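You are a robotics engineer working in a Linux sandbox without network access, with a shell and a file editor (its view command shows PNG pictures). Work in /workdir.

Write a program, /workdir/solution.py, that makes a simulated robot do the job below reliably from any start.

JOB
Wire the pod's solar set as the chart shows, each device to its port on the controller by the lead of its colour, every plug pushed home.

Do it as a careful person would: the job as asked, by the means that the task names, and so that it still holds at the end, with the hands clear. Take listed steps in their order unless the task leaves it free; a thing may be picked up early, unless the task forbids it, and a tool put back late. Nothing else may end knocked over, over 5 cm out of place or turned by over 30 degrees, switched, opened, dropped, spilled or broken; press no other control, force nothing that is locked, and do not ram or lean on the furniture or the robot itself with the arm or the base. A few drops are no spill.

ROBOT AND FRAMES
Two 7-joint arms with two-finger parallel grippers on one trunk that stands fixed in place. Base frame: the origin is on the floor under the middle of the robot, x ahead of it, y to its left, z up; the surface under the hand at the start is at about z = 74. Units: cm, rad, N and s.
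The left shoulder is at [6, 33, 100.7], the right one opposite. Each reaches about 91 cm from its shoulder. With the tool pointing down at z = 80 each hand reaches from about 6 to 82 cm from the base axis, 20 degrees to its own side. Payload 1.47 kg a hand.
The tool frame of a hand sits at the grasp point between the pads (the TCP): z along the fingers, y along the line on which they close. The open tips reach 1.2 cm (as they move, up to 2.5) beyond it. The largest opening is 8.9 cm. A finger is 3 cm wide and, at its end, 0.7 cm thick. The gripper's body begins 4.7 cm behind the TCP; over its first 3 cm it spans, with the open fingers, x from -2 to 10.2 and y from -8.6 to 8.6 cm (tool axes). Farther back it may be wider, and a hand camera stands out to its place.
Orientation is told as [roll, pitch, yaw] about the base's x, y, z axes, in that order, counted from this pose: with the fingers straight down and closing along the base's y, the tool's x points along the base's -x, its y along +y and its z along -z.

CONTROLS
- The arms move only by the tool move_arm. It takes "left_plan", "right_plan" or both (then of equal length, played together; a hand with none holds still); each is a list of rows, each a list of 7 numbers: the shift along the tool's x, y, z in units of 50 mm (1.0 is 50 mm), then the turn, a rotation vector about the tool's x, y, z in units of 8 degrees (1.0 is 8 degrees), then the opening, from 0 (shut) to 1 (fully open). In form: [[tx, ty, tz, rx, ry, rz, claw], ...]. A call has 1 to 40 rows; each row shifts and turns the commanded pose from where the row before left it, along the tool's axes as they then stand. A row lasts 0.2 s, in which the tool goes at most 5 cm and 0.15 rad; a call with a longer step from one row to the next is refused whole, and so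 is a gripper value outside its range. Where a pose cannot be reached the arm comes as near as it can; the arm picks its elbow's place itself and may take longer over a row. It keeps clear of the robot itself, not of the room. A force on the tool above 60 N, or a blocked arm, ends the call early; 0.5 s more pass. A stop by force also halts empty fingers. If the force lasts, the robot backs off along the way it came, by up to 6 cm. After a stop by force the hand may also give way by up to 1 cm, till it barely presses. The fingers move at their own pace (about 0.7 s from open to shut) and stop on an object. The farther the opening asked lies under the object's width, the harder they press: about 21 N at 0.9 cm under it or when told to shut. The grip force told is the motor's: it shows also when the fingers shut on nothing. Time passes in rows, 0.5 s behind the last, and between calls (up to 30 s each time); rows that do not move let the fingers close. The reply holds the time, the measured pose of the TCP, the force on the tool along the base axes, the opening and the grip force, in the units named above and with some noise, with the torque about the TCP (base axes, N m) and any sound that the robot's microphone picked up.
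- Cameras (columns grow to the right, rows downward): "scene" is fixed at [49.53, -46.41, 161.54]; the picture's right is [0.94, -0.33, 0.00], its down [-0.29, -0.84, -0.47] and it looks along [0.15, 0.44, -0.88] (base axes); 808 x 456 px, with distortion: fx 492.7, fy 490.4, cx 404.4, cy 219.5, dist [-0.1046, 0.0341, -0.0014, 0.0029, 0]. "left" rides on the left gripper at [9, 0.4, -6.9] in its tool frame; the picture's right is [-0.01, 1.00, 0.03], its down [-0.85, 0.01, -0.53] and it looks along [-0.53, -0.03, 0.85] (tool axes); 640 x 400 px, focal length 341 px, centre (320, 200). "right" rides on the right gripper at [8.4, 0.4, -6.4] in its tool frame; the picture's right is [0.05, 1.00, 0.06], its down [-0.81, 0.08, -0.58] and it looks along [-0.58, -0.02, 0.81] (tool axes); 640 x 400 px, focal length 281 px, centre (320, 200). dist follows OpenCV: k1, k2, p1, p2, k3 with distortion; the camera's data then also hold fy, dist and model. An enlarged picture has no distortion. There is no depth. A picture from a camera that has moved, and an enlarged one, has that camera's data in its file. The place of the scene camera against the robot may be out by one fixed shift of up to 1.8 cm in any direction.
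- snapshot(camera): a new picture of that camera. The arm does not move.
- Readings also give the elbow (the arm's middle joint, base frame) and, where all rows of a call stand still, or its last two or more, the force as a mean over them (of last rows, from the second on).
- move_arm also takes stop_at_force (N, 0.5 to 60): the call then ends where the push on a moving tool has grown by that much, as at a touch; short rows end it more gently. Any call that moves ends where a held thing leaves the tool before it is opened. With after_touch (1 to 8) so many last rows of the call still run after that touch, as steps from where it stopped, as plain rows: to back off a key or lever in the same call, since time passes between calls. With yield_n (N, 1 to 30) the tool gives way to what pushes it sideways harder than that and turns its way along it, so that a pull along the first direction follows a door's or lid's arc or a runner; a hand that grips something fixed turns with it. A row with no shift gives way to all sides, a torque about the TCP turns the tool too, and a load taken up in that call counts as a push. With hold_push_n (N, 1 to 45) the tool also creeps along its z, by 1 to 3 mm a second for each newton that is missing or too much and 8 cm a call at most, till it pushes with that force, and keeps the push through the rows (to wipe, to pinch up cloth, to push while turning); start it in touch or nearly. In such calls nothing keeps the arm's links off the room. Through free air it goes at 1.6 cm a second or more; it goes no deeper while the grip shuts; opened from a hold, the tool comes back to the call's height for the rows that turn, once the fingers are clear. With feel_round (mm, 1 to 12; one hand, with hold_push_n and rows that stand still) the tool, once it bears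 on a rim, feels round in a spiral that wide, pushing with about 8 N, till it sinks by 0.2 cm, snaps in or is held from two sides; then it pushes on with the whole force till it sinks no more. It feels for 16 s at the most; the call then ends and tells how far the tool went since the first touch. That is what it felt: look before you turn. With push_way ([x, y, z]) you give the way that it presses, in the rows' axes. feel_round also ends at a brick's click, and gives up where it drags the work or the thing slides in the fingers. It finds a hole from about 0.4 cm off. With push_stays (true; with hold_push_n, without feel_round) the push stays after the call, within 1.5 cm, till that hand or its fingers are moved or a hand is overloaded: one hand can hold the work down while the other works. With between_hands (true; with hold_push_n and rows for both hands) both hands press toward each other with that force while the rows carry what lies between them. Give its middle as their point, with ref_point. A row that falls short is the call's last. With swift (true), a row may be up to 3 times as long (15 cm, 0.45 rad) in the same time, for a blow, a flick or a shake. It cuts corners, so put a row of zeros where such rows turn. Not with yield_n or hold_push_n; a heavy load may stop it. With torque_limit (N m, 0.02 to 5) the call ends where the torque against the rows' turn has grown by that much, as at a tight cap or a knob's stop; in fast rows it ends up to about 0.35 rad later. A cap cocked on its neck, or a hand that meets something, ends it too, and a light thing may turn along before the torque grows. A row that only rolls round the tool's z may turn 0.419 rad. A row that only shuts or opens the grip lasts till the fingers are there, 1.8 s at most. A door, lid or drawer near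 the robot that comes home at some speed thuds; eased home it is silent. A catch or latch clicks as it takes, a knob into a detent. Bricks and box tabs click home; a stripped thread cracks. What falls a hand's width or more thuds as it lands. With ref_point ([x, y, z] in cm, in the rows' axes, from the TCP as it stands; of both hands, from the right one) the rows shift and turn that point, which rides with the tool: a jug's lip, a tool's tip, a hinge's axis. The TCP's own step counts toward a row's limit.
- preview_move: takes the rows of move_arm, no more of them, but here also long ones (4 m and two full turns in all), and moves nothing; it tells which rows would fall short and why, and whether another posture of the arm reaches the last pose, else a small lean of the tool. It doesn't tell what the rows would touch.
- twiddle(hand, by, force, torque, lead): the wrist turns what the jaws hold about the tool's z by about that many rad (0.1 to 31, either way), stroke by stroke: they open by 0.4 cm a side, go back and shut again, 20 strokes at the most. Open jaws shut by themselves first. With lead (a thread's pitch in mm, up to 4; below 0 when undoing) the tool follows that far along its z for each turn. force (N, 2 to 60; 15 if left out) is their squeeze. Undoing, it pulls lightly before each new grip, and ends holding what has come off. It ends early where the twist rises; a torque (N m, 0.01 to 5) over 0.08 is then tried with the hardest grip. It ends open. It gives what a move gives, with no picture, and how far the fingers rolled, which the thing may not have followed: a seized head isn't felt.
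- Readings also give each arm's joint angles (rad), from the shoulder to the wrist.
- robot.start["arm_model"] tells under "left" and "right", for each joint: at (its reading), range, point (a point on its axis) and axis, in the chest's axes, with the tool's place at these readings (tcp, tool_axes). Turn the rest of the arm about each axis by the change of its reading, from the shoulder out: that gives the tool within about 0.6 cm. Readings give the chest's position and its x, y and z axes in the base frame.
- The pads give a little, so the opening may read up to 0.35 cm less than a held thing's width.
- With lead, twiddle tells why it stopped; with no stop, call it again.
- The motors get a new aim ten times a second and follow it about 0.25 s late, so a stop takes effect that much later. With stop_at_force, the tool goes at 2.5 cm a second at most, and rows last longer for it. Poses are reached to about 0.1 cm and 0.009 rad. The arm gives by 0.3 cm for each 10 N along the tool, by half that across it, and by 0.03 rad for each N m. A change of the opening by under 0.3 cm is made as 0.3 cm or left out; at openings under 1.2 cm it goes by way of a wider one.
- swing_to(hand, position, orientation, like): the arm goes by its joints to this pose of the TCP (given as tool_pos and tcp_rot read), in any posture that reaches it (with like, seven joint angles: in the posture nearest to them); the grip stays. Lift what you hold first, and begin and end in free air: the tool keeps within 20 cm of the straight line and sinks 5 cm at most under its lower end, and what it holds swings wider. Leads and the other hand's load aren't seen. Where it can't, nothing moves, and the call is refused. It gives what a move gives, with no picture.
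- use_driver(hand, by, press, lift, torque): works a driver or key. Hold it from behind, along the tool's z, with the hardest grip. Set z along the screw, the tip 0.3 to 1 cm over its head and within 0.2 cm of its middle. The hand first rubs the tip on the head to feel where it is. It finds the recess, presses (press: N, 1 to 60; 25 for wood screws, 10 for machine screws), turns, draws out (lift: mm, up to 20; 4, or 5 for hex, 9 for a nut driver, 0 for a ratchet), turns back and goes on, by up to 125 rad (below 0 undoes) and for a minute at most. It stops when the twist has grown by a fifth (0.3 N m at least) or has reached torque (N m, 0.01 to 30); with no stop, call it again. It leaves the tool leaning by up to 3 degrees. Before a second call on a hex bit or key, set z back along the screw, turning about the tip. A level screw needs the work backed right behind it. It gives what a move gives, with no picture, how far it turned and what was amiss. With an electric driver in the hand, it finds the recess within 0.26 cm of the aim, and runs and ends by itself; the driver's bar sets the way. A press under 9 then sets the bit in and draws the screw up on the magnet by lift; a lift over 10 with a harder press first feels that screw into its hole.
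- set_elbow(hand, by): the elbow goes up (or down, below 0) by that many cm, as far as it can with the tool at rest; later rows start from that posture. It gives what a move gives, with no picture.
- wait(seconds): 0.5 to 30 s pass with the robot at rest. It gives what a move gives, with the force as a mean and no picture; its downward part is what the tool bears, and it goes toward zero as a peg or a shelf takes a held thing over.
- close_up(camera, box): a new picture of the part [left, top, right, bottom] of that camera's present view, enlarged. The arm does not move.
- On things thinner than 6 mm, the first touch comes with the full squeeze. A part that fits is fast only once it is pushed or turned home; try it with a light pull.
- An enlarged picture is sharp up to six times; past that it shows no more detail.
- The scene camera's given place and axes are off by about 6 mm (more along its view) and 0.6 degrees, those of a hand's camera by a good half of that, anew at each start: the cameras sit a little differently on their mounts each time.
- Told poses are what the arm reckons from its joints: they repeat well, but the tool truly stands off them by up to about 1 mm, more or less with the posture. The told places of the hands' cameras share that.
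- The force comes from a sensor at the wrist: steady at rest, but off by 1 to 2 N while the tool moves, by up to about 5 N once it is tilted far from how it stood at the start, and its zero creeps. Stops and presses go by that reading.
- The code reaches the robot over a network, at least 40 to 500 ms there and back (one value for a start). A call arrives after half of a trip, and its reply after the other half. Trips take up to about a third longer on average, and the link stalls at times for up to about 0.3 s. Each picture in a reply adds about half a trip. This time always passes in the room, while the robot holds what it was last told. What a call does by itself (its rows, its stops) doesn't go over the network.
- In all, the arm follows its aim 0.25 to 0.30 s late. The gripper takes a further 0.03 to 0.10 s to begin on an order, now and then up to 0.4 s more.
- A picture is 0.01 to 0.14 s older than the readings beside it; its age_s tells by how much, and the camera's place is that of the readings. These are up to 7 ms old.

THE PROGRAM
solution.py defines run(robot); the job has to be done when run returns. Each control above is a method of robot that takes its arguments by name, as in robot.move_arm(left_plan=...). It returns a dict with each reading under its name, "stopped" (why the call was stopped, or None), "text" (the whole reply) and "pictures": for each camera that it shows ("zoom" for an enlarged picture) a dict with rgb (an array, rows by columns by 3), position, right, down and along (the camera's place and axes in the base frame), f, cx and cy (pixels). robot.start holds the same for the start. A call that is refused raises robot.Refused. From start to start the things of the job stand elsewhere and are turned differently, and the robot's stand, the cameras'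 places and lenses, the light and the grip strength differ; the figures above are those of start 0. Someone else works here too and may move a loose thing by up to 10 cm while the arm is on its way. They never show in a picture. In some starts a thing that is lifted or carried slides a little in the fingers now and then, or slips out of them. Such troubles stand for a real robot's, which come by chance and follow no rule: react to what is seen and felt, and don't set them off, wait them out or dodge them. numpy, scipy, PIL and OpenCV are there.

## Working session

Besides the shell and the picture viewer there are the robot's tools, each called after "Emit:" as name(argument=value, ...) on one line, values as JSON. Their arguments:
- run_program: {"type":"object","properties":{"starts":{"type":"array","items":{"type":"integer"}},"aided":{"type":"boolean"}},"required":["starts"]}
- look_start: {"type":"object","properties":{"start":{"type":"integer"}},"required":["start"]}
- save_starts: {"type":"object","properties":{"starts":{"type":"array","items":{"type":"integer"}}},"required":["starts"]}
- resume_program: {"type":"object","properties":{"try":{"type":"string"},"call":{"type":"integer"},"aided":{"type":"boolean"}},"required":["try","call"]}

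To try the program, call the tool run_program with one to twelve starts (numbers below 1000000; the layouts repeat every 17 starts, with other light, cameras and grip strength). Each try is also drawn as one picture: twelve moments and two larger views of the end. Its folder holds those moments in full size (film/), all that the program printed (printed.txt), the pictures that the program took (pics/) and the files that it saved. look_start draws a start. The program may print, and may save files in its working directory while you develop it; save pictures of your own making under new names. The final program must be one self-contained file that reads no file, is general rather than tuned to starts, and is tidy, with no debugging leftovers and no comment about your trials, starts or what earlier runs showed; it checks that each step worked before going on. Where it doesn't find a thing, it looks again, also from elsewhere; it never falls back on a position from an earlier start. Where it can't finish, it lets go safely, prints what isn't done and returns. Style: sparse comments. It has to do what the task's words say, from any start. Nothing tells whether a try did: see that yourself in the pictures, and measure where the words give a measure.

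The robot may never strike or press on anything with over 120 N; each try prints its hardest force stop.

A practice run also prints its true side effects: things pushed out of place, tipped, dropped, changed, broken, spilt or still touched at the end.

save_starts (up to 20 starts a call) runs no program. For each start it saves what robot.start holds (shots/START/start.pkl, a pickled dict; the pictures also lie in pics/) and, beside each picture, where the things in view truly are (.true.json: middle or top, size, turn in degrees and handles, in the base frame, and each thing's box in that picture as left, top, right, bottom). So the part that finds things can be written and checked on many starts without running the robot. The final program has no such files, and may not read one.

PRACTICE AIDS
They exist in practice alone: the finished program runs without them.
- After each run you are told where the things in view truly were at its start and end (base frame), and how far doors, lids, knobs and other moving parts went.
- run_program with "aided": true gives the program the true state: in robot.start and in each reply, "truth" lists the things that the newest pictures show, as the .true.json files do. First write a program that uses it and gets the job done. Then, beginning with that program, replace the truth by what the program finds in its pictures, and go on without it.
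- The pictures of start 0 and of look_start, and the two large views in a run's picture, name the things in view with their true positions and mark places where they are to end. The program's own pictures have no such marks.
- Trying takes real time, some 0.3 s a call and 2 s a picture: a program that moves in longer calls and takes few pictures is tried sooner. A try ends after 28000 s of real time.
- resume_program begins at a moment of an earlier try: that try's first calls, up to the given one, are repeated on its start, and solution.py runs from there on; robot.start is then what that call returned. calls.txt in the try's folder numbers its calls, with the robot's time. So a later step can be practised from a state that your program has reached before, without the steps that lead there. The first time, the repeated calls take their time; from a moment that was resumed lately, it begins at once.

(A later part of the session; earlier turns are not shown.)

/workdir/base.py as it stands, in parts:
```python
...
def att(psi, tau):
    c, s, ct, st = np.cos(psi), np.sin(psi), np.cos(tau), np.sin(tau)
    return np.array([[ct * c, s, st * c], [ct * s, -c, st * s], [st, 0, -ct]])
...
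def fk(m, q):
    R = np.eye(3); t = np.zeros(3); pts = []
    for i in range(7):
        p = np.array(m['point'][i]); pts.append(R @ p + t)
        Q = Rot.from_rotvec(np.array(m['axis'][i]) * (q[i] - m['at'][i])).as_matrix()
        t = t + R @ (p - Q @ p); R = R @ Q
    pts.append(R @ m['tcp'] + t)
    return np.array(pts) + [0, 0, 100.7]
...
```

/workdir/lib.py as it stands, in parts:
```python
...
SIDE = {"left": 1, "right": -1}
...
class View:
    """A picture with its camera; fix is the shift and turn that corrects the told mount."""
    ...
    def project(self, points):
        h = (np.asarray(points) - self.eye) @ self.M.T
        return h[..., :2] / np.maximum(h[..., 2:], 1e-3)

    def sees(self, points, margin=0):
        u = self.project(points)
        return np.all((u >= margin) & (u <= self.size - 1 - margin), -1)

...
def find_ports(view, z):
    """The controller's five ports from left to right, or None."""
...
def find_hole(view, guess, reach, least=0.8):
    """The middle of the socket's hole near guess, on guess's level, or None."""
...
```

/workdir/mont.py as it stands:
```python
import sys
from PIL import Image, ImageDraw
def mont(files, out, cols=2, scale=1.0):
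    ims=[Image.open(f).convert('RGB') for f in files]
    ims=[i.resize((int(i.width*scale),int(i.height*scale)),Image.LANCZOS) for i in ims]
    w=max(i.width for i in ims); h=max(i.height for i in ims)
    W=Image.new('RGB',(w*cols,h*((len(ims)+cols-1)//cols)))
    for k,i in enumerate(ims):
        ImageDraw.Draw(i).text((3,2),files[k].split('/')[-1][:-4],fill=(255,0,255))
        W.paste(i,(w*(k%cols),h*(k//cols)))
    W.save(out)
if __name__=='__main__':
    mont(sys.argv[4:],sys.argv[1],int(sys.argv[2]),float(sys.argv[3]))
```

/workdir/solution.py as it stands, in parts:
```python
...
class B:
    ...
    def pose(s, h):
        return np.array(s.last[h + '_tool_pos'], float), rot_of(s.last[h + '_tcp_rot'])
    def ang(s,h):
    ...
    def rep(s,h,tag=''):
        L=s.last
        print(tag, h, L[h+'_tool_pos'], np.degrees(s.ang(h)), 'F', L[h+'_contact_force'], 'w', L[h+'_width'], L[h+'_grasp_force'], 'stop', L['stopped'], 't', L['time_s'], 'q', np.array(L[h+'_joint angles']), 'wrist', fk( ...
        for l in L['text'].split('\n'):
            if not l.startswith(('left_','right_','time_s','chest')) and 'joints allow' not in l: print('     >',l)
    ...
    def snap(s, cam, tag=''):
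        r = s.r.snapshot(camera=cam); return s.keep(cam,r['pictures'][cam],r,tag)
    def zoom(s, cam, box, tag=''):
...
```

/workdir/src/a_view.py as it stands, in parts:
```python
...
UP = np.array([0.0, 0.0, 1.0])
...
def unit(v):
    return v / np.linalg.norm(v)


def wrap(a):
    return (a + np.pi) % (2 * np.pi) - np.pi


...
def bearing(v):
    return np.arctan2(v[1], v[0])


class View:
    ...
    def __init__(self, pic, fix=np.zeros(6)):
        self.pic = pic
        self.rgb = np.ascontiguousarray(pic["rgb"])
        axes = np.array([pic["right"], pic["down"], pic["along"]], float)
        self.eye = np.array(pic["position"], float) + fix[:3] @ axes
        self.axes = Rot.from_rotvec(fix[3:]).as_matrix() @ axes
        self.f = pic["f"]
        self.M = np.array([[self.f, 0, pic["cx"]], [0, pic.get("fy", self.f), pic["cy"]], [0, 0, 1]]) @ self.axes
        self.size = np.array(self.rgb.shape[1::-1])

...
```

Emit:
run_program(starts=[0,11], aided=true)

```text
start 0: the program ran to its end; ended at 87 s after 43 calls; force stops 0; side effects: none; picture: runs/004_start0/film.png
truly, at the start (base frame, cm): yellow lead middle [49.8, -6.1, 74.4]; yellow plug middle [54.3, 17.3, 74.7], turned 169.0 degrees; yellow plug middle [45.8, -29.6, 74.7], turned -10.0 degrees; red lead middle [63.0, 15.0, 74.3]; red plug middle [66.8, 37.5, 74.7], turned -17.0 degrees; red plug middle [64.3, -7.9, 74.7], turned 175.0 degrees; purple lead middle [49.8, 1.7, 74.4]; purple plug middle [54.6, 24.9, 74.7], turned -22.0 degrees; purple plug middle [48.6, -22.0, 74.7], turned -176.0 degrees; blue lead middle [59.0, -10.2, 74.3]; blue plug middle [64.8, 13.0, 74.7], turned -125.0 degrees; blue plug middle [53.3, -33.4, 74.7], turned 129.0 degrees; green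 lead middle [58.4, 12.2, 74.3]; green plug middle [61.7, 35.9, 74.7], turned 16.0 degrees; green plug middle [55.6, -11.6, 74.7], turned -3.0 degrees; water bottle middle [41.4, -46.5, 84.0], turned -101.0 degrees
truly, at the end (base frame, cm): yellow lead middle [49.8, -6.1, 74.4]; yellow plug middle [54.3, 17.3, 74.7], turned 169.0 degrees; yellow plug middle [45.8, -29.6, 74.7], turned -10.0 degrees; red lead middle [63.0, 15.0, 74.3]; red plug middle [66.8, 37.5, 74.7], turned -17.0 degrees; red plug middle [64.3, -7.9, 74.7], turned 175.0 degrees; purple lead middle [49.8, 1.7, 74.4]; purple plug middle [54.6, 24.9, 74.7], turned -22.0 degrees; purple plug middle [48.6, -22.0, 74.7], turned -176.0 degrees; blue lead middle [59.0, -10.2, 74.3]; blue plug middle [64.8, 13.0, 74.7], turned -125.0 degrees; blue plug middle [53.3, -33.4, 74.7], turned 129.0 degrees; green lead middle [58.4, 12.2, 74.3]; green plug middle [61.7, 35.9, 74.7], turned 16.0 degrees; green plug middle [55.6, -11.6, 74.7], turned -3.0 degrees; water bottle middle [41.4, -46.5, 84.0], turned -101.0 degrees
0.4, -0.4] w 0.0 11.3 stop None t 62.4 q [-0.11  0.2   0.43  2.2  -1.49  0.27  1.66] wrist [ 43.94 -21.66 109.05]
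 right [58.86, -27.93, 92.37] [ 0.28 42.8 ] F [0.3, 0.5, -0.4] w 0.0 11.6 stop None t 64.9 q [-0.32  0.04  0.25  2.36 -1.48 -0.04  1.42] wrist [ 41.28 -35.58 109.73]
 right [55.08, -29.6, 85.56] [17.21 70.13] F [0.1, 1.1, -0.5] w 0.0 11.8 stop None t 69.4 q [ 0.71  0.94 -0.89  2.59 -0.39 -1.58  0.6 ] wrist [ 32.14 -41.24  88.08]
 right [42.08, -31.05, 104.96] [-0.21 31.4 ] F [0.2, 0.1, -0.5] w 0.0 11.2 stop None t 73.2 q [ 1.68  0.84 -2.34  2.27 -2.13 -1.2   2.17] wrist [ 32.82 -37.3  128.29]
raw right [42.07, -31.06, 104.96] [-0.21 31.4 ] F [0.4, 0.1, -0.6] w 0.0 11.2 stop None t 75.1 q [ 1.68  0.84 -2.34  2.27 -2.13 -1.2   2.17] wrist [ 32.82 -37.3  128.29]
raw right [42.07, -31.05, 104.96] [-0.21 31.4 ] F [0.2, 0.2, -0.4] w 0.0 12.0 stop None t 76.3 q [ 1.68  0.84 -2.34  2.27 -2.13 -1.2   2.17] wrist [ 32.82 -37.3  128.29]
raw right [42.07, -31.06, 104.96] [-0.21 31.4 ] F [0.1, 0.2, -0.4] w 0.0 11.6 stop None t 77.4 q [ 1.68  0.84 -2.34  2.27 -2.13 -1.2   2.17] wrist [ 32.82 -37.3  128.29]
raw right [42.02, -31.15, 104.98] [-0.21 31.4 ] F [0.2, 0.0, -0.5] w 0.0 11.4 stop None t 78.5 q [ 1.68  0.84 -2.34  2.27 -2.13 -1.2   2.17] wrist [ 32.78 -37.4  128.23]
raw right [42.02, -31.14, 104.98] [-0.21 31.4 ] F [0.3, 0.2, -0.7] w 0.0 12.3 stop None t 79.7 q [ 1.68  0.84 -2.34  2.27 -2.13 -1.2   2.17] wrist [ 32.78 -37.4  128.23]
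raw right [42.02, -31.14, 104.98] [-0.21 31.4 ] F [0.3, 0.2, -0.7] w 0.0 11.8 stop None t 80.8 q [ 1.68  0.84 -2.34  2.27 -2.13 -1.2   2.17] wrist [ 32.78 -37.4  128.23]
raw right [41.98, -31.25, 104.98] [-0.21 31.51] F [0.4, 0.4, -0.4] w 0.0 11.5 stop None t 82.0 q [ 1.69  0.82 -2.34  2.27 -2.14 -1.19  2.17] wrist [ 32.8  -37.46 128.28]
raw right [42.0, -32.28, 104.98] [-0.15 31.34] F [0.2, 0.3, -0.5] w 0.0 11.7 stop None t 83.1 q [ 1.67  0.8  -2.35  2.27 -2.15 -1.18  2.15] wrist [ 32.66 -38.59 128.21]
raw right [42.02, -31.3, 104.97] [-0.21 31.34] F [0.2, 0.5, -0.6] w 0.0 11.4 stop None t 84.2 q [ 1.68  0.83 -2.34  2.27 -2.14 -1.19  2.17] wrist [ 32.8  -37.52 128.26]
raw right [42.0, -32.32, 104.96] [-0.21 31.51] F [0.3, 0.3, -0.5] w 0.0 12.0 stop None t 85.4 q [ 1.67  0.81 -2.35  2.27 -2.15 -1.18  2.14] wrist [ 32.6  -38.67 128.17]
raw right [42.06, -31.21, 104.94] [-0.21 31.4 ] F [0.0, 0.1, -0.6] w 0.0 11.8 stop None t 86.5 q [ 1.68  0.83 -2.34  2.27 -2.13 -1.19  2.17] wrist [ 32.83 -37.43 128.25]

start 11: the program ran to its end; ended at 72 s after 43 calls; force stops 0; side effects: none; picture: runs/004_start11/film.png
truly, at the start (base frame, cm): yellow lead middle [53.2, -13.8, 74.1]; yellow plug middle [47.9, 8.0, 74.3], turned -5.0 degrees; yellow plug middle [60.4, -35.5, 74.3], turned -179.0 degrees; red lead middle [61.0, 5.1, 74.0]; red plug middle [57.1, 28.7, 74.3], turned 23.0 degrees; red plug middle [64.9, -18.5, 74.3], turned 22.0 degrees; purple lead middle [53.1, -3.9, 74.0]; purple plug middle [49.1, 18.1, 74.3], turned -134.0 degrees; purple plug middle [48.9, -27.2, 74.3], turned -18.0 degrees; blue lead middle [63.7, -19.6, 74.0]; blue plug middle [60.3, 3.6, 74.3], turned 5.0 degrees; blue plug middle [61.9, -41.5, 74.3],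 turned -36.0 degrees; green lead middle [54.9, -10.7, 74.1]; green plug middle [57.9, 12.8, 74.3], turned 176.0 degrees; green plug middle [55.7, -33.3, 74.3], turned 18.0 degrees; baked bean tin middle [49.1, -55.1, 79.1], turned -88.0 degrees
truly, at the end (base frame, cm): yellow lead middle [53.2, -13.8, 74.1]; yellow plug middle [47.9, 8.0, 74.3], turned -5.0 degrees; yellow plug middle [60.4, -35.5, 74.3], turned -179.0 degrees; red lead middle [61.0, 5.1, 74.0]; red plug middle [64.9, -18.5, 74.3], turned 22.0 degrees; purple lead middle [53.1, -3.9, 74.0]; purple plug middle [49.1, 18.1, 74.3], turned -134.0 degrees; purple plug middle [48.9, -27.2, 74.3], turned -18.0 degrees; blue lead middle [63.7, -19.6, 74.0]; blue plug middle [60.3, 3.6, 74.3], turned 5.0 degrees; blue plug middle [61.9, -41.5, 74.3], turned -36.0 degrees; green lead middle [54.9, -10.7, 74.1]; green plug middle [57.9, 12.8, 74.3], turned 176.0 degrees; green plug middle [55.7, -33.3, 74.3], turned 18.0 degrees; baked bean tin middle [49.1, -55.1, 79.1], turned -88.0 degrees
93, -31.09, 104.93] [-0.34 31.51] F [-0.8, 0.0, 0.2] w 0.0 18.4 stop None t 63.8 q [ 0.15 -0.85 -0.07  2.69 -0.14  0.75  0.17] wrist [ 22.67 -32.4  122.05]
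     > hardest press of base, trunk or arm so far: 63 N
     > stops so far: 1
raw right [41.93, -31.09, 104.93] [-0.34 31.51] F [-0.8, 0.1, 0.3] w 0.0 18.2 stop None t 64.7 q [ 0.15 -0.85 -0.07  2.69 -0.14  0.75  0.17] wrist [ 22.67 -32.4  122.05]
     > hardest press of base, trunk or arm so far: 63 N
     > stops so far: 1
raw right [41.93, -31.08, 104.93] [-0.34 31.51] F [-0.7, 0.0, 0.2] w 0.0 18.8 stop None t 65.6 q [ 0.15 -0.85 -0.07  2.69 -0.14  0.75  0.17] wrist [ 22.67 -32.4  122.05]
     > hardest press of base, trunk or arm so far: 63 N
     > stops so far: 1
raw right [41.96, -31.24, 104.94] [-0.28 31.51] F [-0.8, 0.1, 0.2] w 0.0 18.7 stop None t 66.5 q [ 0.15 -0.84 -0.07  2.69 -0.14  0.75  0.17] wrist [ 22.7  -32.51 122.1 ]
     > hardest press of base, trunk or arm so far: 63 N
     > stops so far: 1
raw right [41.96, -31.23, 104.93] [-0.34 31.51] F [-0.9, 0.1, 0.1] w 0.0 19.0 stop None t 67.5 q [ 0.15 -0.84 -0.07  2.69 -0.14  0.75  0.17] wrist [ 22.7  -32.51 122.1 ]
     > hardest press of base, trunk or arm so far: 63 N
     > stops so far: 1
raw right [41.96, -31.23, 104.94] [-0.34 31.51] F [-0.8, 0.1, 0.2] w 0.0 18.8 stop None t 68.4 q [ 0.15 -0.84 -0.07  2.69 -0.14  0.75  0.17] wrist [ 22.7  -32.51 122.1 ]
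     > hardest press of base, trunk or arm so far: 63 N
     > stops so far: 1
raw right [41.96, -32.23, 104.91] [-0.28 31.51] F [-0.6, -0.1, 0.2] w 0.0 18.5 stop None t 69.3 q [ 0.14 -0.85 -0.1   2.69 -0.15  0.75  0.14] wrist [ 22.65 -33.34 122.07]
     > hardest press of base, trunk or arm so far: 63 N
     > stops so far: 1
raw right [41.93, -31.31, 104.93] [-0.46 31.4 ] F [-0.6, -0.2, 0.3] w 0.0 18.6 stop None t 70.2 q [ 0.15 -0.85 -0.07  2.69 -0.14  0.75  0.17] wrist [ 22.68 -32.53 122.05]
     > hardest press of base, trunk or arm so far: 63 N
     > stops so far: 1
raw right [41.94, -32.29, 104.93] [-0.28 31.51] F [-0.7, 0.1, 0.1] w 0.0 18.6 stop None t 71.1 q [ 0.14 -0.85 -0.1   2.69 -0.15  0.75  0.14] wrist [ 22.65 -33.34 122.07]
     > hardest press of base, trunk or arm so far: 63 N
     > stops so far: 1
raw right [41.89, -31.28, 104.97] [-0.34 31.51] F [-0.6, -0.2, 0.3] w 0.0 18.3 stop None t 72.0 q [ 0.15 -0.85 -0.07  2.69 -0.14  0.75  0.17] wrist [ 22.63 -32.51 122.08]
     > hardest press of base, trunk or arm so far: 63 N
     > stops so far: 1
```

```bash
cd /workdir; for s in 0 11; do grep -v -e "^raw" -e "so far" runs/004_start$s/printed.txt | sed 's/ F \[[^]]*\]//; s/ w 0.0 [0-9.]*//; s/stop None//' | grep . | tail -n +3 | cut -c1-330; done
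```

```text
 left [57.91, 3.88, 100.94] [-0.03 34.21]  t 15.9 q [-0.16  0.13  0.78  1.99 -0.71  0.67  1.07] wrist [ 41.03  10.37 119.34]
 left [55.57, -0.28, 83.58] [-0.22 70.02]  t 18.6 q [ 0.26  0.54  0.58  2.19 -2.21  1.11  2.56] wrist [34.51  4.08 97.94]
 left [68.73, 1.86, 92.78] [66.31  8.54]  t 23.3 q [ 0.4   1.18  0.67  0.37 -0.76  1.69  1.77] wrist [ 60.98   2.86 117.34]
     > left hand out of reach, approached as far as the arm can: row 14 (row 14: the arm is stretched; short by 0.8 cm and 0.052 rad)
 left [68.59, 2.08, 93.09] [-68.9   5.9]  t 28.8 q [-0.01  1.06  1.07  0.89 -0.83  1.46 -0.46] wrist [ 62.11   9.58 116.9 ]
 left [60.75, 13.75, 89.12] [ 0.1  43.03]  t 32.8 q [-0.39  0.3   0.75  2.17 -1.62  0.38  1.73] wrist [ 44.81  21.18 108.  ]
 left [61.26, 27.46, 90.96] [-0.01 42.91]  t 35.1 q [-0.62  0.18  0.6   2.25 -1.65  0.05  1.55] wrist [ 44.35  34.94 108.98]
 left [57.99, 29.61, 83.41] [-17.44  69.9 ]  t 38.7 q [-1.62  1.52  1.26  2.41 -3.05  0.5   1.43] wrist [37.77 43.81 90.87]
 left [42.0, 31.1, 105.13] [ 0.17 31.68]  t 42.4 q [-2.15  1.11  2.5   2.62 -0.94  1.13  0.78] wrist [ 24.41  36.49 123.3 ]
 right [58.07, -4.0, 101.05] [-0.25 34.09]  t 45.1 q [-0.04  0.12  0.65  1.99 -0.67  0.65  1.04] wrist [ 41.04 -10.53 119.29]
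 right [56.2, 0.02, 85.45] [ 0.18 70.02]  t 47.9 q [ 0.32  0.47  0.5   2.19 -2.17  1.04  2.53] wrist [35.2  -4.35 99.82]
 right [69.86, -0.06, 93.36] [68.63  5.79]  t 52.6 q [ 0.24  1.14  0.83  0.53 -0.68  1.54 -0.57] wrist [ 62.9   -6.87 117.22]
 right [69.34, -3.61, 93.54] [-68.88   6.02]  t 58.3 q [ 0.35  1.09  0.46  0.5  -0.5   1.61  1.77] wrist [ 61.93  -5.33 118.18]
 right [60.24, -14.08, 90.5] [-0.01 42.8 ]  t 62.4 q [-0.11  0.2   0.43  2.2  -1.49  0.27  1.66] wrist [ 43.94 -21.66 109.05]
 right [58.86, -27.93, 92.37] [ 0.28 42.8 ]  t 64.9 q [-0.32  0.04  0.25  2.36 -1.48 -0.04  1.42] wrist [ 41.28 -35.58 109.73]
 right [55.08, -29.6, 85.56] [17.21 70.13]  t 69.4 q [ 0.71  0.94 -0.89  2.59 -0.39 -1.58  0.6 ] wrist [ 32.14 -41.24  88.08]
 right [42.08, -31.05, 104.96] [-0.21 31.4 ]  t 73.2 q [ 1.68  0.84 -2.34  2.27 -2.13 -1.2   2.17] wrist [ 32.82 -37.3  128.29]
 left [58.04, 4.02, 100.97] [ 0.04 33.98]  t 16.5 q [ 0.03  0.11  0.57  1.99 -0.65  0.64  1.03] wrist [ 41.    10.54 119.31]
 left [57.59, -5.11, 83.53] [-0.06 70.19]  t 18.8 q [ 0.49  0.62  0.4   2.   -2.12  1.06  2.5 ] wrist [36.42 -0.56 97.62]
 left [67.38, -4.47, 91.19] [49.64 23.49]  t 22.1 q [ 0.61  1.24  0.49  0.33 -0.88  1.63  1.61] wrist [ 55.37  -6.9  113.92]
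     > left hand out of reach, approached as far as the arm can: row 11 (row 11: the arm is stretched; short by 1.1 cm and 0.105 rad)
 left [71.09, -3.13, 93.56] [-42.47   9.91]  t 26.5 q [ 0.38  1.22  0.76  0.35 -0.68  1.5  -0.13] wrist [ 61.8    3.98 116.53]
     > left hand out of reach, approached as far as the arm can: row 15 (row 15: the arm is stretched; short by 0.4 cm and 0.122 rad)
 left [60.96, 8.75, 89.44] [-0.02 42.91]  t 30.1 q [-0.07  0.31  0.53  2.1  -1.5   0.41  1.71] wrist [ 44.88  16.25 108.24]
 left [59.43, 22.76, 91.38] [-0.17 43.03]  t 31.8 q [-0.29  0.1   0.38  2.3  -1.57  0.08  1.61] wrist [ 42.83  30.43 109.63]
 left [57.03, 24.36, 84.42] [-14.63  64.05] stop stopped in row 5 (left hand): the arm was blocked (forearm on something outside); the commanded pose is now the measured one t 34.9 q [-1.23  0.65  1.26  2.48 -3.06  0.62  2.37] wrist [ 39.08  34.06 100.26]
     > the left forearm leant on something, up to 116 N
     > stopped in row 5 (left hand): the arm was blocked (forearm on something outside); the commanded pose is now the measured one
 left [41.91, 30.95, 104.99] [-0.1 31.4]  t 37.9 q [-2.46  0.95  2.67  2.65 -0.68  0.92  0.58] wrist [ 23.64  35.24 122.7 ]
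 right [57.94, -3.92, 100.9] [ 0.11 34.38]  t 40.2 q [ 0.24  0.1   0.35  2.   -0.63  0.62  1.02] wrist [ 40.67 -10.35 119.  ]
 right [58.05, -4.42, 84.17] [ 0.14 70.13]  t 42.4 q [ 0.45  0.43  0.24  2.22 -2.27  0.93  2.67] wrist [37.12 -7.95 98.9 ]
 right [70.79, -6.55, 93.26] [68.85  5.27]  t 47.0 q [-0.03  1.06  1.01  0.83 -0.79  1.48 -0.56] wrist [ 63.91 -13.22 117.19]
 right [72.21, -7.47, 93.26] [-52.67   5.9 ]  t 52.5 q [ 0.38  1.09  0.11  0.47 -0.2   1.55  1.35] wrist [ 63.68  -8.71 117.65]
     > right hand out of reach, approached as far as the arm can: row 20 (row 20: the arm is stretched; short by 0.3 cm and 0.122 rad)
 right [63.38, -18.46, 89.5] [-0.38 43.03]  t 55.5 q [ 0.41  0.27 -0.26  2.14 -1.46  0.05  1.64] wrist [ 46.86 -26.11 107.77]
 right [63.64, -32.18, 91.35] [ 0.05 42.91]  t 57.5 q [-0.04  0.2  -0.12  2.25 -1.22 -0.13  1.11] wrist [ 44.39 -39.   107.14]
 right [60.01, -34.41, 84.26] [17.41 69.62]  t 59.6 q [ 0.25  0.82 -0.58  2.39 -0.57 -1.41  0.38] wrist [ 36.44 -44.72  86.28]
 right [41.77, -31.06, 104.84] [-0.17 31.57]  t 62.0 q [ 0.15 -0.85 -0.07  2.7  -0.14  0.75  0.17] wrist [ 22.5  -32.41 121.92]
```

```bash
cd /workdir
cat > t_ba.py <<'EOF'
from lib import *
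import pickle,sys
from base import fk
np.set_printoptions(precision=2,suppress=True,linewidth=200)
OFF=np.array([2,1,0,-1,-2,4.95,8.7,-6.6,-9.0,-4.24])
print(fk(pickle.load(open('shots/11/start.pkl','rb'))['arm_model']['left'],[-1.23,0.65,1.26,2.48,-3.06,0.62,2.37])[3])
for s in [0,11]:
    L=[p for p in pickle.load(open(f'runs/004_start{s}/log.pkl','rb')) if p['tag']=='cal']
    P=find_ports(View(L[0]),77.5); X=P[2]+np.outer(OFF,(P[0]-P[4])/4)
    fix={h:np.zeros(6) for h in SIDE}
    for reach in (1.3,0.4):
        obs=[]
        for p in L:
            v=View(p,fix[p['cam']]); o={}
            for k in range(10):
                if v.sees(X[k],8):
                    x=find_hole(v,X[k],reach,0.85)
                    if x is not None: o[k]=v.project(x)
            if o: obs.append((p,list(o),np.array(list(o.values()))))
        n=len(obs)
        def res(a):
            F={'left':a[:6],'right':a[6:12]}; Y=a[12:42].reshape(10,3); J=a[42:].reshape(n,6)
            r=[(View(p,F[p['cam']]+j).project(Y[k])-u).ravel()/0.2 for (p,k,u),j in zip(obs,J)]
            return np.concatenate(r+[a[:12]/np.tile([.35]*3+[.007]*3,2),(J/([.03]*3+[.0006]*3)).ravel(),(Y-X).ravel()/5])
        sol=least_squares(res,np.r_[fix['left'],fix['right'],X.ravel(),np.zeros(6*n)],loss='soft_l1',x_scale='jac')
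        a=sol.x; fix={'left':a[:6],'right':a[6:12]}; X=a[12:42].reshape(10,3)
    sd=np.sqrt(np.diag(np.linalg.inv(sol.jac.T@sol.jac)))
    m=sum(len(k) for _,k,_ in obs)
    print(s,m,'rms px',np.sqrt(np.mean(sol.fun[:2*m]**2))*.2,[ (f[:3],np.degrees(f[3:])) for f in fix.values()],sd[:3]); print(X.T); print('view jitter',a[42:].reshape(n,6).std(0)*[10,10,10,1e3,1e3,1e3])
    pickle.dump((fix,X),open(f'cal{s}.pkl','wb'))
EOF
time python3 t_ba.py; P=runs/004_start11; ls $P/film; python3 mont.py v/a.png 2 0.8 $P/film/$(ls $P/film | sed -n 6p) $P/film/$(ls $P/film | sed -n 4p)
```

```text
[ 17.06  49.25 123.05]
0 83 rms px 0.13084148290857353 [(array([-0.04, -0.14,  0.53]), array([ 0.06,  0.02, -0.01])), (array([ 0.19,  0.36, -0.53]), array([-0.07,  0.43, -0.39]))] [0.04 0.05 0.05]
[[ 69.51  69.19  68.87  68.55  68.23  70.61  71.88  66.82  66.18  67.7 ]
 [  8.5    4.43   0.35  -3.72  -7.79  20.78  36.24 -26.75 -36.52 -17.1 ]
 [ 77.85  77.84  77.85  77.85  77.86  77.86  77.84  77.87  77.87  77.87]]
view jitter [0.51 0.55 0.4  0.23 1.16 0.34]
11 85 rms px 0.027798575635933416 [(array([-0.05,  0.28,  0.72]), array([ 0.4 , -0.2 , -0.15])), (array([ 0.21, -0.04, -0.06]), array([ 0.2 ,  0.13, -0.01]))] [0.03 0.05 0.04]
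[[ 70.9   71.14  71.38  71.62  71.85  70.33  69.47  73.01  73.7   72.57]
 [  2.67  -1.42  -5.52  -9.62 -13.71  14.97  30.47 -32.66 -42.43 -22.98]
 [ 77.46  77.47  77.48  77.49  77.49  77.44  77.41  77.54  77.56  77.52]]
view jitter [0.18 0.14 0.17 0.15 0.24 0.09]
00_0s.png
01_7s.png
02_13s.png
03_19s.png
04_27s.png
05_32s.png
06_47s.png
07_52s.png
08_57s.png
09_63s.png
10_68s.png
11_72s.png
real	0m4.602s
user	0m8.542s
sys	0m0.124s
```

View /workdir/v/a.png

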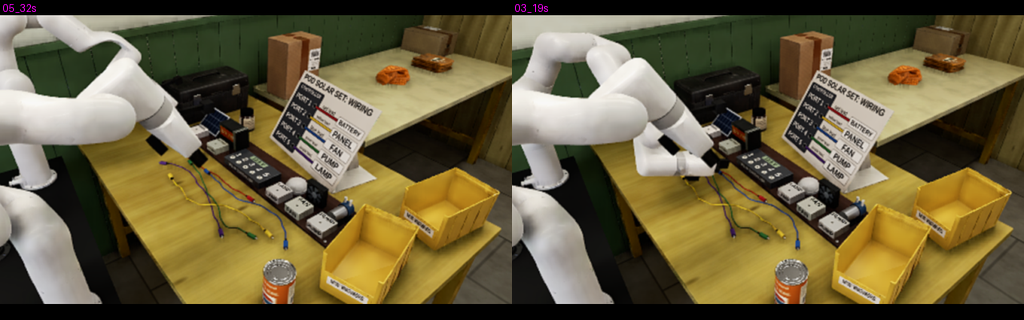

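```bash
cd /workdir
cat > src/c_hand.py <<'EOF'
TOOL_DOWN = np.diag([-1.0, 1.0, -1.0])
WIDEST = 8.9


def attitude(turn, tilt):
    """Tool axes with the camera toward the heading `turn` and the fingers raised that way by `tilt`."""
    c, s, ct, st = np.cos(turn), np.sin(turn), np.cos(tilt), np.sin(tilt)
    return np.array([[ct * c, s, st * c], [ct * s, -c, st * s], [st, 0, -ct]])


def spin(vector):
    return cv2.Rodrigues(np.asarray(vector, float))[0]


def turn_vector(matrix):
    return Rot.from_matrix(matrix).as_rotvec()


class Setback(Exception):
    """A step that didn't work."""


class Hand:
    def __init__(self, robot, name):
        self.robot, self.name, self.side = robot, name, SIDE[name]
        if "arm_model" not in robot.start: robot.start.update({k: v for k, v in DBG.first().items() if k in ("arm_model",)})  #DBG
        self.model = {key: np.array(value, float) for key, value in robot.start["arm_model"][name].items()}
        self.chest = np.array(robot.start["chest position"], float)
        self.shoulder = self.chest + self.model["point"][0]
        self.fix = np.zeros(6)
        self.read(robot.start)
        self.opening = self.width
        self.mount = None

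    def read(self, reply, tag=""):
        self.pos = np.array(reply[self.name + "_tool_pos"], float)
        self.R = Rot.from_euler("xyz", reply[self.name + "_tcp_rot"]).as_matrix() @ TOOL_DOWN
        self.force = np.array(reply[self.name + "_contact_force"], float)
        self.width = reply[self.name + "_width"]
        self.joints = np.array(reply[self.name + "_joint angles"], float)
        self.text = reply["text"]
        DBG.reply(self, reply, tag)  #DBG
        return reply["stopped"]

    @property
    def angles(self):
        return np.arctan2(self.R[0, 1], -self.R[1, 1]), np.arctan2(self.R[2, 0], -self.R[2, 2])

    def chain(self, q):
        """Points and axes of the joints, and the tool's place and axes, at the joint angles q."""
        m = self.model
        R, t = np.eye(3), self.chest
        points, axes = [], []
        for point, axis, angle in zip(m["point"], m["axis"], q - m["at"]):
            points.append(R @ point + t)
            axes.append(R @ axis)
            R = R @ spin(axis * angle)
            t = points[-1] - R @ point
        return np.array(points), np.array(axes), R @ m["tcp"] + t, R @ m["tool_axes"].T

    def posture(self, pos, R):
        """Joint angles for a pose with the elbow up and the wrist well bent, or None."""
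        for twist in (0.0, -1.8):
            q = np.array([-self.side * bearing(pos - self.shoulder), 0.2, 0.2, 1.8, twist, 1.2, 0.0])
            _, axes, _, now = self.chain(q)
            q[6] = axes[6] @ turn_vector(R @ now.T)
            free = [0, 1, 3, 4, 5, 6]
            for _ in range(25):
                points, axes, tcp, now = self.chain(q)
                miss = np.r_[(pos - tcp) / 30, turn_vector(R @ now.T)]
                if np.abs(miss).max() < 1e-3:
                    break
                J = np.c_[np.cross(axes, tcp - points) / 30, axes][free].T
                step = np.linalg.solve(J.T @ J + 1e-3 * np.eye(6), J.T @ miss)
                q[free] += step * min(1, 0.5 / np.abs(step).max())
            q = wrap(q)
            if np.abs(miss).max() < 1e-3 and 0.55 < q[3] < 3.0 and -2.75 < q[4] < 1.3 and q[5] > 0.3 and abs(q[6]) < 2.9:
                return q
        return None

    def swing(self, pos, R):
        like = self.posture(pos, R)
        if like is None:
            raise Setback(f"the {self.name} hand can't reach there")
        try:
            reply = self.robot.swing_to(hand=self.name, position=[float(v) for v in pos], like=like.tolist(),
                                        orientation=Rot.from_matrix(R @ TOOL_DOWN).as_euler("xyz").tolist())
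        except self.robot.Refused as refusal:
            raise Setback(str(refusal))
        DBG.say("like", like)  #DBG
        if self.read(reply, "swing"):
            raise Setback(f"the {self.name} arm was stopped")

    def rows(self, way, step, turn):
        pos, R, rows = self.pos, self.R, []
        for goal, goal_R in way:
            shift, twist = goal - pos, turn_vector(R.T @ goal_R)
            n = int(np.ceil(max(np.linalg.norm(shift) / step, np.linalg.norm(twist) / turn, 1)))
            for _ in range(n):
                rows.append([*(R.T @ shift / n / 5), *(np.degrees(twist) / n / 8)])
                R = R @ spin(twist / n)
            pos = goal
        return rows

    def play(self, rows, **options):
        plan = [[float(v) for v in row] + [float(min(self.opening / WIDEST, 1))] for row in rows]
        for i in range(0, len(plan), 40):
            try:
                stopped = self.read(self.robot.move_arm(**{self.name + "_plan": plan[i:i + 40]}, **options))
            except self.robot.Refused as refusal:
                raise Setback(str(refusal))
            if stopped:
                return stopped
        return None

    def move(self, *way, step=3.0, turn=0.12, **options):
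        """Goes straight from pose to pose; tells why it was stopped, if it was."""
        return self.play(self.rows(way, step, turn), **options)

    def rest(self, rows=3, **options):
        return self.play([[0] * 6] * rows, **options)

    def grip(self, opening):
        self.opening = opening
        self.rest()

    def look(self, tag=""):
        view = View(self.robot.snapshot(camera=self.name)["pictures"][self.name], self.fix)
        self.mount = (view.pic, self.pos, self.R)
        DBG.picture(self, view, tag)  #DBG
        return view

    def view_from(self, pos, R):
        """The camera's geometry with the tool at that pose."""
        pic, pos_then, R_then = self.mount
        change = R @ R_then.T
        moved = {key: change @ pic[key] for key in ("right", "down", "along")}
        return View({**pic, **moved, "position": pos + change @ (pic["position"] - pos_then)}, self.fix)

    def zoom(self, point, radius, tag=""):
        """An enlarged picture of what lies within radius of point."""
        view = self.view_from(self.pos, self.R)
        share = np.clip(2 * radius * view.f / ((point - view.eye) @ view.axes[2]) / view.size[1], 1 / 6, 0.9)
        corner = np.clip(view.project(point) - share * view.size / 2, 0, (1 - share) * view.size)
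        box = [int(v) for v in (*corner, *(corner + share * view.size))]
        view = View(self.robot.close_up(camera=self.name, box=box)["pictures"]["zoom"], self.fix)
        DBG.picture(self, view, tag)  #DBG
        return view

    def facing(self, target, R, distance, above=0.12):
        """The tool's place from which the camera has target at that distance, clear of the fingers."""
        view = self.view_from(np.zeros(3), R)
        return target - view.eye - distance * unit(view.axes[2] - above * view.axes[1])


EOF
cat > src/dbg.py <<'EOF'
import pickle, time, atexit, os
np.set_printoptions(precision=2, suppress=True, linewidth=220)
class DBG:
    n = 0; calls = 0; truth = None; t = 0
    @staticmethod
    def first(): return pickle.load(open('/workdir/shots/0/start.pkl', 'rb'))
    @staticmethod
    def say(*a):
        with open('log.txt', 'a') as f: print('[%d]' % DBG.calls, *a, file=f)
    @staticmethod
    def reply(h, r, tag):
        DBG.say(tag, h.name[0].upper(), h.pos, np.degrees(h.angles).round(1), 'F', h.force, 'w', h.width, r[h.name + '_grasp_force'], 't', r['time_s'], 'q', h.joints)
        for l in r['text'].split('\n'):
            if not l.startswith(('left_', 'right_', 'time_s', 'chest')) and 'joints allow' not in l and 'so far' not in l: DBG.say('     >', l)
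    @staticmethod
    def picture(h, view, tag, **more):
        name = 'p%04d_%s_%s' % (DBG.calls, h.name if h else 'scene', tag)
        d = {k: v for k, v in view.pic.items() if k != 'rgb'}
        if h: d.update(fix=h.fix, tool=(h.pos, h.R), width=h.width, cam=h.name)
        d.update(truth=DBG.truth, **more)
        cv2.imwrite(name + '.png', view.rgb[..., ::-1]); pickle.dump(d, open(name + '.pkl', 'wb'))
    @staticmethod
    def scene(robot, point, radius, tag):
        if not hasattr(DBG, 'sc'): DBG.sc = View(robot.snapshot(camera='scene')['pictures']['scene'])
        view = DBG.sc
        share = np.clip(2 * radius * view.f / ((point - view.eye) @ view.axes[2]) / view.size[1], 1 / 7, 0.9)
        corner = np.clip(view.project(point) - share * view.size / 2, 0, (1 - share) * view.size)
        DBG.picture(None, View(robot.close_up(camera='scene', box=[int(v) for v in (*corner, *(corner + share * view.size))])['pictures']['zoom']), tag)
    @staticmethod
    def plug(h, colour):
        T = [t for t in DBG.truth or [] if t['name'] == colour + ' plug']
        if T:
            t = min(T, key=lambda t: np.linalg.norm(h.pos - t['centre']))
            DBG.say('   TRUE', t['centre'], 'tilt', t['tilt'], t['foot_top_z'], 'in tool', h.R.T @ (t['centre'] - h.pos))
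class Counted:
    def __init__(s, r): s.r = r; s.start = r.start; s.Refused = r.Refused; DBG.truth = r.start.get('truth')
    def __getattr__(s, k):
        def f(**kw):
            DBG.calls += 1
            r = getattr(s.r, k)(**kw); DBG.truth = r.get('truth') or DBG.truth
            return r
        return f


EOF
cat src/a_view.py src/dbg.py src/b_board.py src/c_hand.py > head.py; cp head.py solution.py; cat >> solution.py <<'EOF'
def true_plug(colour, near):
    t=min([t for t in DBG.truth if t['name']==colour+' plug'],key=lambda t:np.linalg.norm(np.array(t['centre'][:2])-near))
    c=np.array(t['centre']); L=[t for t in DBG.truth if t['name']==colour+' lead'][0]
    e=min(L['corners'],key=lambda e:np.linalg.norm(e-c)); return c,unit(c-e)
def run(robot):
    robot=Counted(robot)
    fix,X=pickle.load(open('/workdir/cal0.pkl','rb'))
    h=Hand(robot,'right'); h.fix=fix['right']
    c,d=true_plug('green',[55,-11]); t=np.radians(20)
    R=attitude(bearing(-d),-t); table=X[3][2]-3.85
    B=c+d*1.15; B[2]=table+3*np.sin(t)
    P=B-R@[-1.5,0,2.46]
    h.swing(P+8*UP,R); h.grip(2.8); h.look('pre'); h.zoom(c,3,'pre')
    h.move((P+0.6*UP,R)); DBG.say('goal',P)
    h.move((P-0.5*UP,R),step=0.06,stop_at_force=3); h.rest()
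    DBG.scene(robot,c,4,'touch')
    h.move((h.pos+0.15*UP,R)); h.rest(); h.zoom(c,2,'open')
    h.grip(0); h.zoom(c,2,'shut'); DBG.plug(h,'green')
    ct=h.R.T@(c-h.pos); ct[1]=0; dt=np.array([-np.cos(t),0,np.sin(t)])
    h.move((h.pos+10*UP,R)); h.zoom(h.pos+h.R@ct,2,'up'); DBG.plug(h,'green')
    psi=np.radians(-4.5); R2=attitude(psi,np.pi/2-t)
    G=X[3]-R2@(ct+dt*2.2)
    h.move((G+[-8,0,8],attitude(psi,0.2)),(G+[-3,0,6],R2),(G+2*UP,R2))
    h.look('hover'); h.zoom(h.pos+h.R@ct,2,'hover'); DBG.plug(h,'green'); DBG.scene(robot,X[3],20,'hover'); DBG.scene(robot,X[3],4,'hover')
    DBG.say('G',G,'socket',X[3])
    h.move((G+0.4*UP,R2)); h.rest()
    for i in range(9):
        h.move((G+(0.2-0.2*i)*UP,R2)); h.rest(); DBG.plug(h,'green')
    h.zoom(X[3],2,'in'); DBG.scene(robot,X[3],4,'in')
    h.grip(2.6); h.move((h.pos-5*h.R[:,2],R2)); h.look('out'); h.zoom(X[3],3,'out'); DBG.plug(h,'green'); DBG.scene(robot,X[3],12,'out')
EOF
```

```text
(no output)
```

Emit:
run_program(starts=[0], aided=true)

```text
start 0: the program ran to its end; ended at 65 s after 48 calls; force stops 0; side effects: none; picture: runs/005_start0/film.png
truly, at the start (base frame, cm): yellow lead middle [49.8, -6.1, 74.4]; yellow plug middle [54.3, 17.3, 74.7], turned 169.0 degrees; yellow plug middle [45.8, -29.6, 74.7], turned -10.0 degrees; red lead middle [63.0, 15.0, 74.3]; red plug middle [66.8, 37.5, 74.7], turned -17.0 degrees; red plug middle [64.3, -7.9, 74.7], turned 175.0 degrees; purple lead middle [49.8, 1.7, 74.4]; purple plug middle [54.6, 24.9, 74.7], turned -22.0 degrees; purple plug middle [48.6, -22.0, 74.7], turned -176.0 degrees; blue lead middle [59.0, -10.2, 74.3]; blue plug middle [64.8, 13.0, 74.7], turned -125.0 degrees; blue plug middle [53.3, -33.4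, 74.7], turned 129.0 degrees; green lead middle [58.4, 12.2, 74.3]; green plug middle [61.7, 35.9, 74.7], turned 16.0 degrees; green plug middle [55.6, -11.6, 74.7], turned -3.0 degrees; water bottle middle [41.4, -46.5, 84.0], turned -101.0 degrees
truly, at the end (base frame, cm): yellow lead middle [49.8, -6.1, 74.4]; yellow plug middle [54.3, 17.3, 74.7], turned 169.0 degrees; yellow plug middle [45.8, -29.6, 74.7], turned -10.0 degrees; red lead middle [63.2, 15.3, 74.3]; red plug middle [66.9, 38.0, 74.7], turned -18.0 degrees; red plug middle [64.3, -7.9, 74.7], turned 175.0 degrees; purple lead middle [49.8, 1.7, 74.4]; purple plug middle [54.6, 24.9, 74.7], turned -22.0 degrees; purple plug middle [48.6, -22.0, 74.7], turned -176.0 degrees; blue lead middle [59.0, -10.2, 74.3]; blue plug middle [64.8, 13.0, 74.7], turned -125.0 degrees; blue plug middle [53.3, -33.4, 74.7], turned 129.0 degrees; green lead middle [69.5, 11.9, 79.2]; green plug middle [61.5, 32.3, 74.7], turned 21.0 degrees; green plug middle [68.6, -3.7, 79.3], turned 170.0 degrees; wiring chart middle [99.0, 3.6, 86.4], turned -76.0 degrees
```

```bash
cd /workdir; D=$(ls -d runs/*/ | tail -1); sed 's/ t [0-9.]* q.*//' $D/log.txt | cut -c1-200; grep -e like -e swing $D/log.txt; python3 mont.py v/a.png 3 0.66 $D/p0*.png
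```

```text
[0]  R [ 42.13 -19.07 105.3 ] [-179.6    0. ] F [0. 0. 0.] w 8.88 0.0
[1] like [ 0.37  0.54  0.2   1.65 -0.41  1.21 -0.72]
[1] swing R [ 55.73 -10.49  84.83] [ 84.2 -19.9] F [ 0.2  0.2 -0.1] w 8.88 0.1
[2]  R [ 55.7  -10.5   84.84] [ 84.2 -19.9] F [ 0.1 -0.6  0.2] w 2.8 0.1
[5]  R [ 55.73 -10.54  77.45] [ 84.3 -20. ] F [ 0.1 -0.3  0.4] w 2.8 0.1
[5] goal [ 55.71 -10.5   76.83]
[6]  R [ 55.71 -10.52  76.84] [ 84.3 -19.9] F [-0.2 -0.5  0.7] w 2.8 0.1
[6]      > stopped in row 15 (right hand): the force on the tool changed by as much as was asked; the commanded pose now lies on the row's line, as far along as the tool got
[7]  R [ 55.71 -10.52  76.85] [ 84.3 -19.9] F [ 0.  -0.3  0.3] w 2.8 0.2
[10]  R [ 55.7  -10.5   76.96] [ 84.3 -19.9] F [-0.1 -0.2  0.2] w 2.8 0.0
[11]  R [ 55.7  -10.5   76.96] [ 84.3 -19.9] F [ 0.  -0.3  0.1] w 2.8 0.1
[13]  R [ 55.71 -10.49  76.97] [ 84.3 -20.4] F [ 0.3 -0.2  0.3] w 1.29 20.7
[14]    TRUE [55.7, -11.6, 74.7] tilt 90 [74.0, 75.4] in tool [-0.25  0.11  2.51]
[15]  R [ 55.66 -10.51  87.02] [ 84.4 -20. ] F [0.  0.  0.4] w 1.29 21.0
[16]    TRUE [55.6, -11.6, 84.7] tilt 90 [84.0, 85.4] in tool [-0.23  0.04  2.55]
[17]  R [66.33 -3.62 83.11] [-4.4 70. ] F [ 0.1  0.8 -0.8] w 1.29 21.1
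[19]    TRUE [68.7, -3.8, 82.1] tilt 1 [79.8, 84.3] in tool [-0.14 -0.    2.58]
[21] G [66.28 -3.54 81.15] socket [68.55 -3.72 77.85]
[22]  R [66.31 -3.49 81.64] [-4.4 70. ] F [ 0.4  0.7 -0.8] w 1.29 20.6
[23]  R [66.29 -3.49 81.6 ] [-4.5 69.9] F [ 0.4  0.8 -0.8] w 1.29 20.9
[24]  R [66.25 -3.59 81.36] [-4.5 69.9] F [ 0.4  0.7 -1.1] w 1.29 20.6
[25]  R [66.26 -3.57 81.38] [-4.5 69.9] F [ 0.5  0.9 -0.7] w 1.29 20.7
[25]    TRUE [68.6, -3.8, 80.3] tilt 1 [78.1, 82.5] in tool [-0.21  0.05  2.58]
[26]  R [66.26 -3.49 81.09] [-4.5 69.9] F [ 1.   1.1 -1.2] w 1.29 20.9
[27]  R [66.26 -3.5  81.12] [-4.5 69.9] F [ 0.7  1.3 -0.7] w 1.29 20.7
[27]    TRUE [68.6, -3.7, 80.1] tilt 2 [77.8, 82.3] in tool [-0.15  0.02  2.56]
[28]  R [66.3  -3.47 81.05] [-4.3 70.3] F [-0.6  2.7  1.3] w 1.29 20.9
[29]  R [66.3  -3.47 81.04] [-4.4 70.3] F [-0.5  3.   1.4] w 1.29 20.8
[29]    TRUE [68.7, -3.7, 80.0] tilt 3 [77.7, 82.2] in tool [-0.17  0.04  2.62]
[30]  R [66.34 -3.5  80.91] [-4.6 70.1] F [-0.1  3.5  3.3] w 1.29 21.0
[31]  R [66.34 -3.5  80.91] [-4.6 70.1] F [-0.3  3.6  3.3] w 1.29 20.9
[31]    TRUE [68.7, -3.7, 79.8] tilt 3 [77.6, 82.1] in tool [-0.24  0.01  2.6 ]
[32]  R [66.35 -3.5  80.81] [-4.7 70.4] F [-0.9  2.8  6.7] w 1.29 20.9
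[33]  R [66.36 -3.5  80.81] [-4.8 70.4] F [-0.6  3.   6.8] w 1.29 20.7
[33]    TRUE [68.7, -3.7, 79.8] tilt 4 [77.5, 82.0] in tool [-0.16  0.01  2.55]
[34]  R [66.43 -3.53 80.71] [-4.3 70.3] F [-0.2  3.3 11.7] w 1.29 21.0
[35]  R [66.43 -3.53 80.71] [-4.3 70.3] F [ 0.2  3.2 11.3] w 1.29 21.0
[35]    TRUE [68.7, -3.7, 79.7] tilt 5 [77.4, 81.9] in tool [-0.18  0.    2.48]
[36]  R [66.5  -3.52 80.63] [-4.3 70.9] F [ 0.6  2.9 16.9] w 1.29 20.9
[37]  R [66.49 -3.53 80.62] [-4.4 70.9] F [ 0.8  3.1 16.6] w 1.29 21.0
[37]    TRUE [68.8, -3.8, 79.6] tilt 7 [77.4, 81.9] in tool [-0.2   0.1   2.53]
[38]  R [66.33 -3.5  80.06] [-4.5 69.8] F [ 2.   3.  17.1] w 1.29 20.8
[38]      > heard: snap
[39]  R [66.33 -3.51 80.06] [-4.5 69.8] F [ 1.5  2.8 17.4] w 1.29 20.7
[39]    TRUE [68.6, -3.7, 79.3] tilt 3 [77.1, 81.5] in tool [0.07 0.01 2.4 ]
[40]  R [66.31 -3.51 80.04] [-4.5 70.2] F [-1.2  2.2 22.4] w 1.29 20.9
[41]  R [66.31 -3.51 80.04] [-4.5 70.2] F [-1.1  2.2 22.4] w 1.29 20.9
[41]    TRUE [68.6, -3.8, 79.3] tilt 3 [77.1, 81.5] in tool [0.08 0.11 2.42]
[44]  R [66.31 -3.52 80.05] [-4.5 70.4] F [0.4 0.4 0. ] w 2.6 0.1
[45]  R [61.1  -3.52 80.04] [-4.6 68. ] F [ 0.2  1.1 -0.8] w 2.6 0.1
[47]    TRUE [68.6, -3.7, 79.3] tilt 3 [77.1, 81.6] in tool [ 2.12 -0.43  7.22]
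[1] like [ 0.37  0.54  0.2   1.65 -0.41  1.21 -0.72]
[1] swing R [ 55.73 -10.49  84.83] [ 84.2 -19.9] F [ 0.2  0.2 -0.1] w 8.88 0.1 t 3.0 q [ 0.37  0.55  0.2   1.64 -0.41  1.21 -0.72]
```

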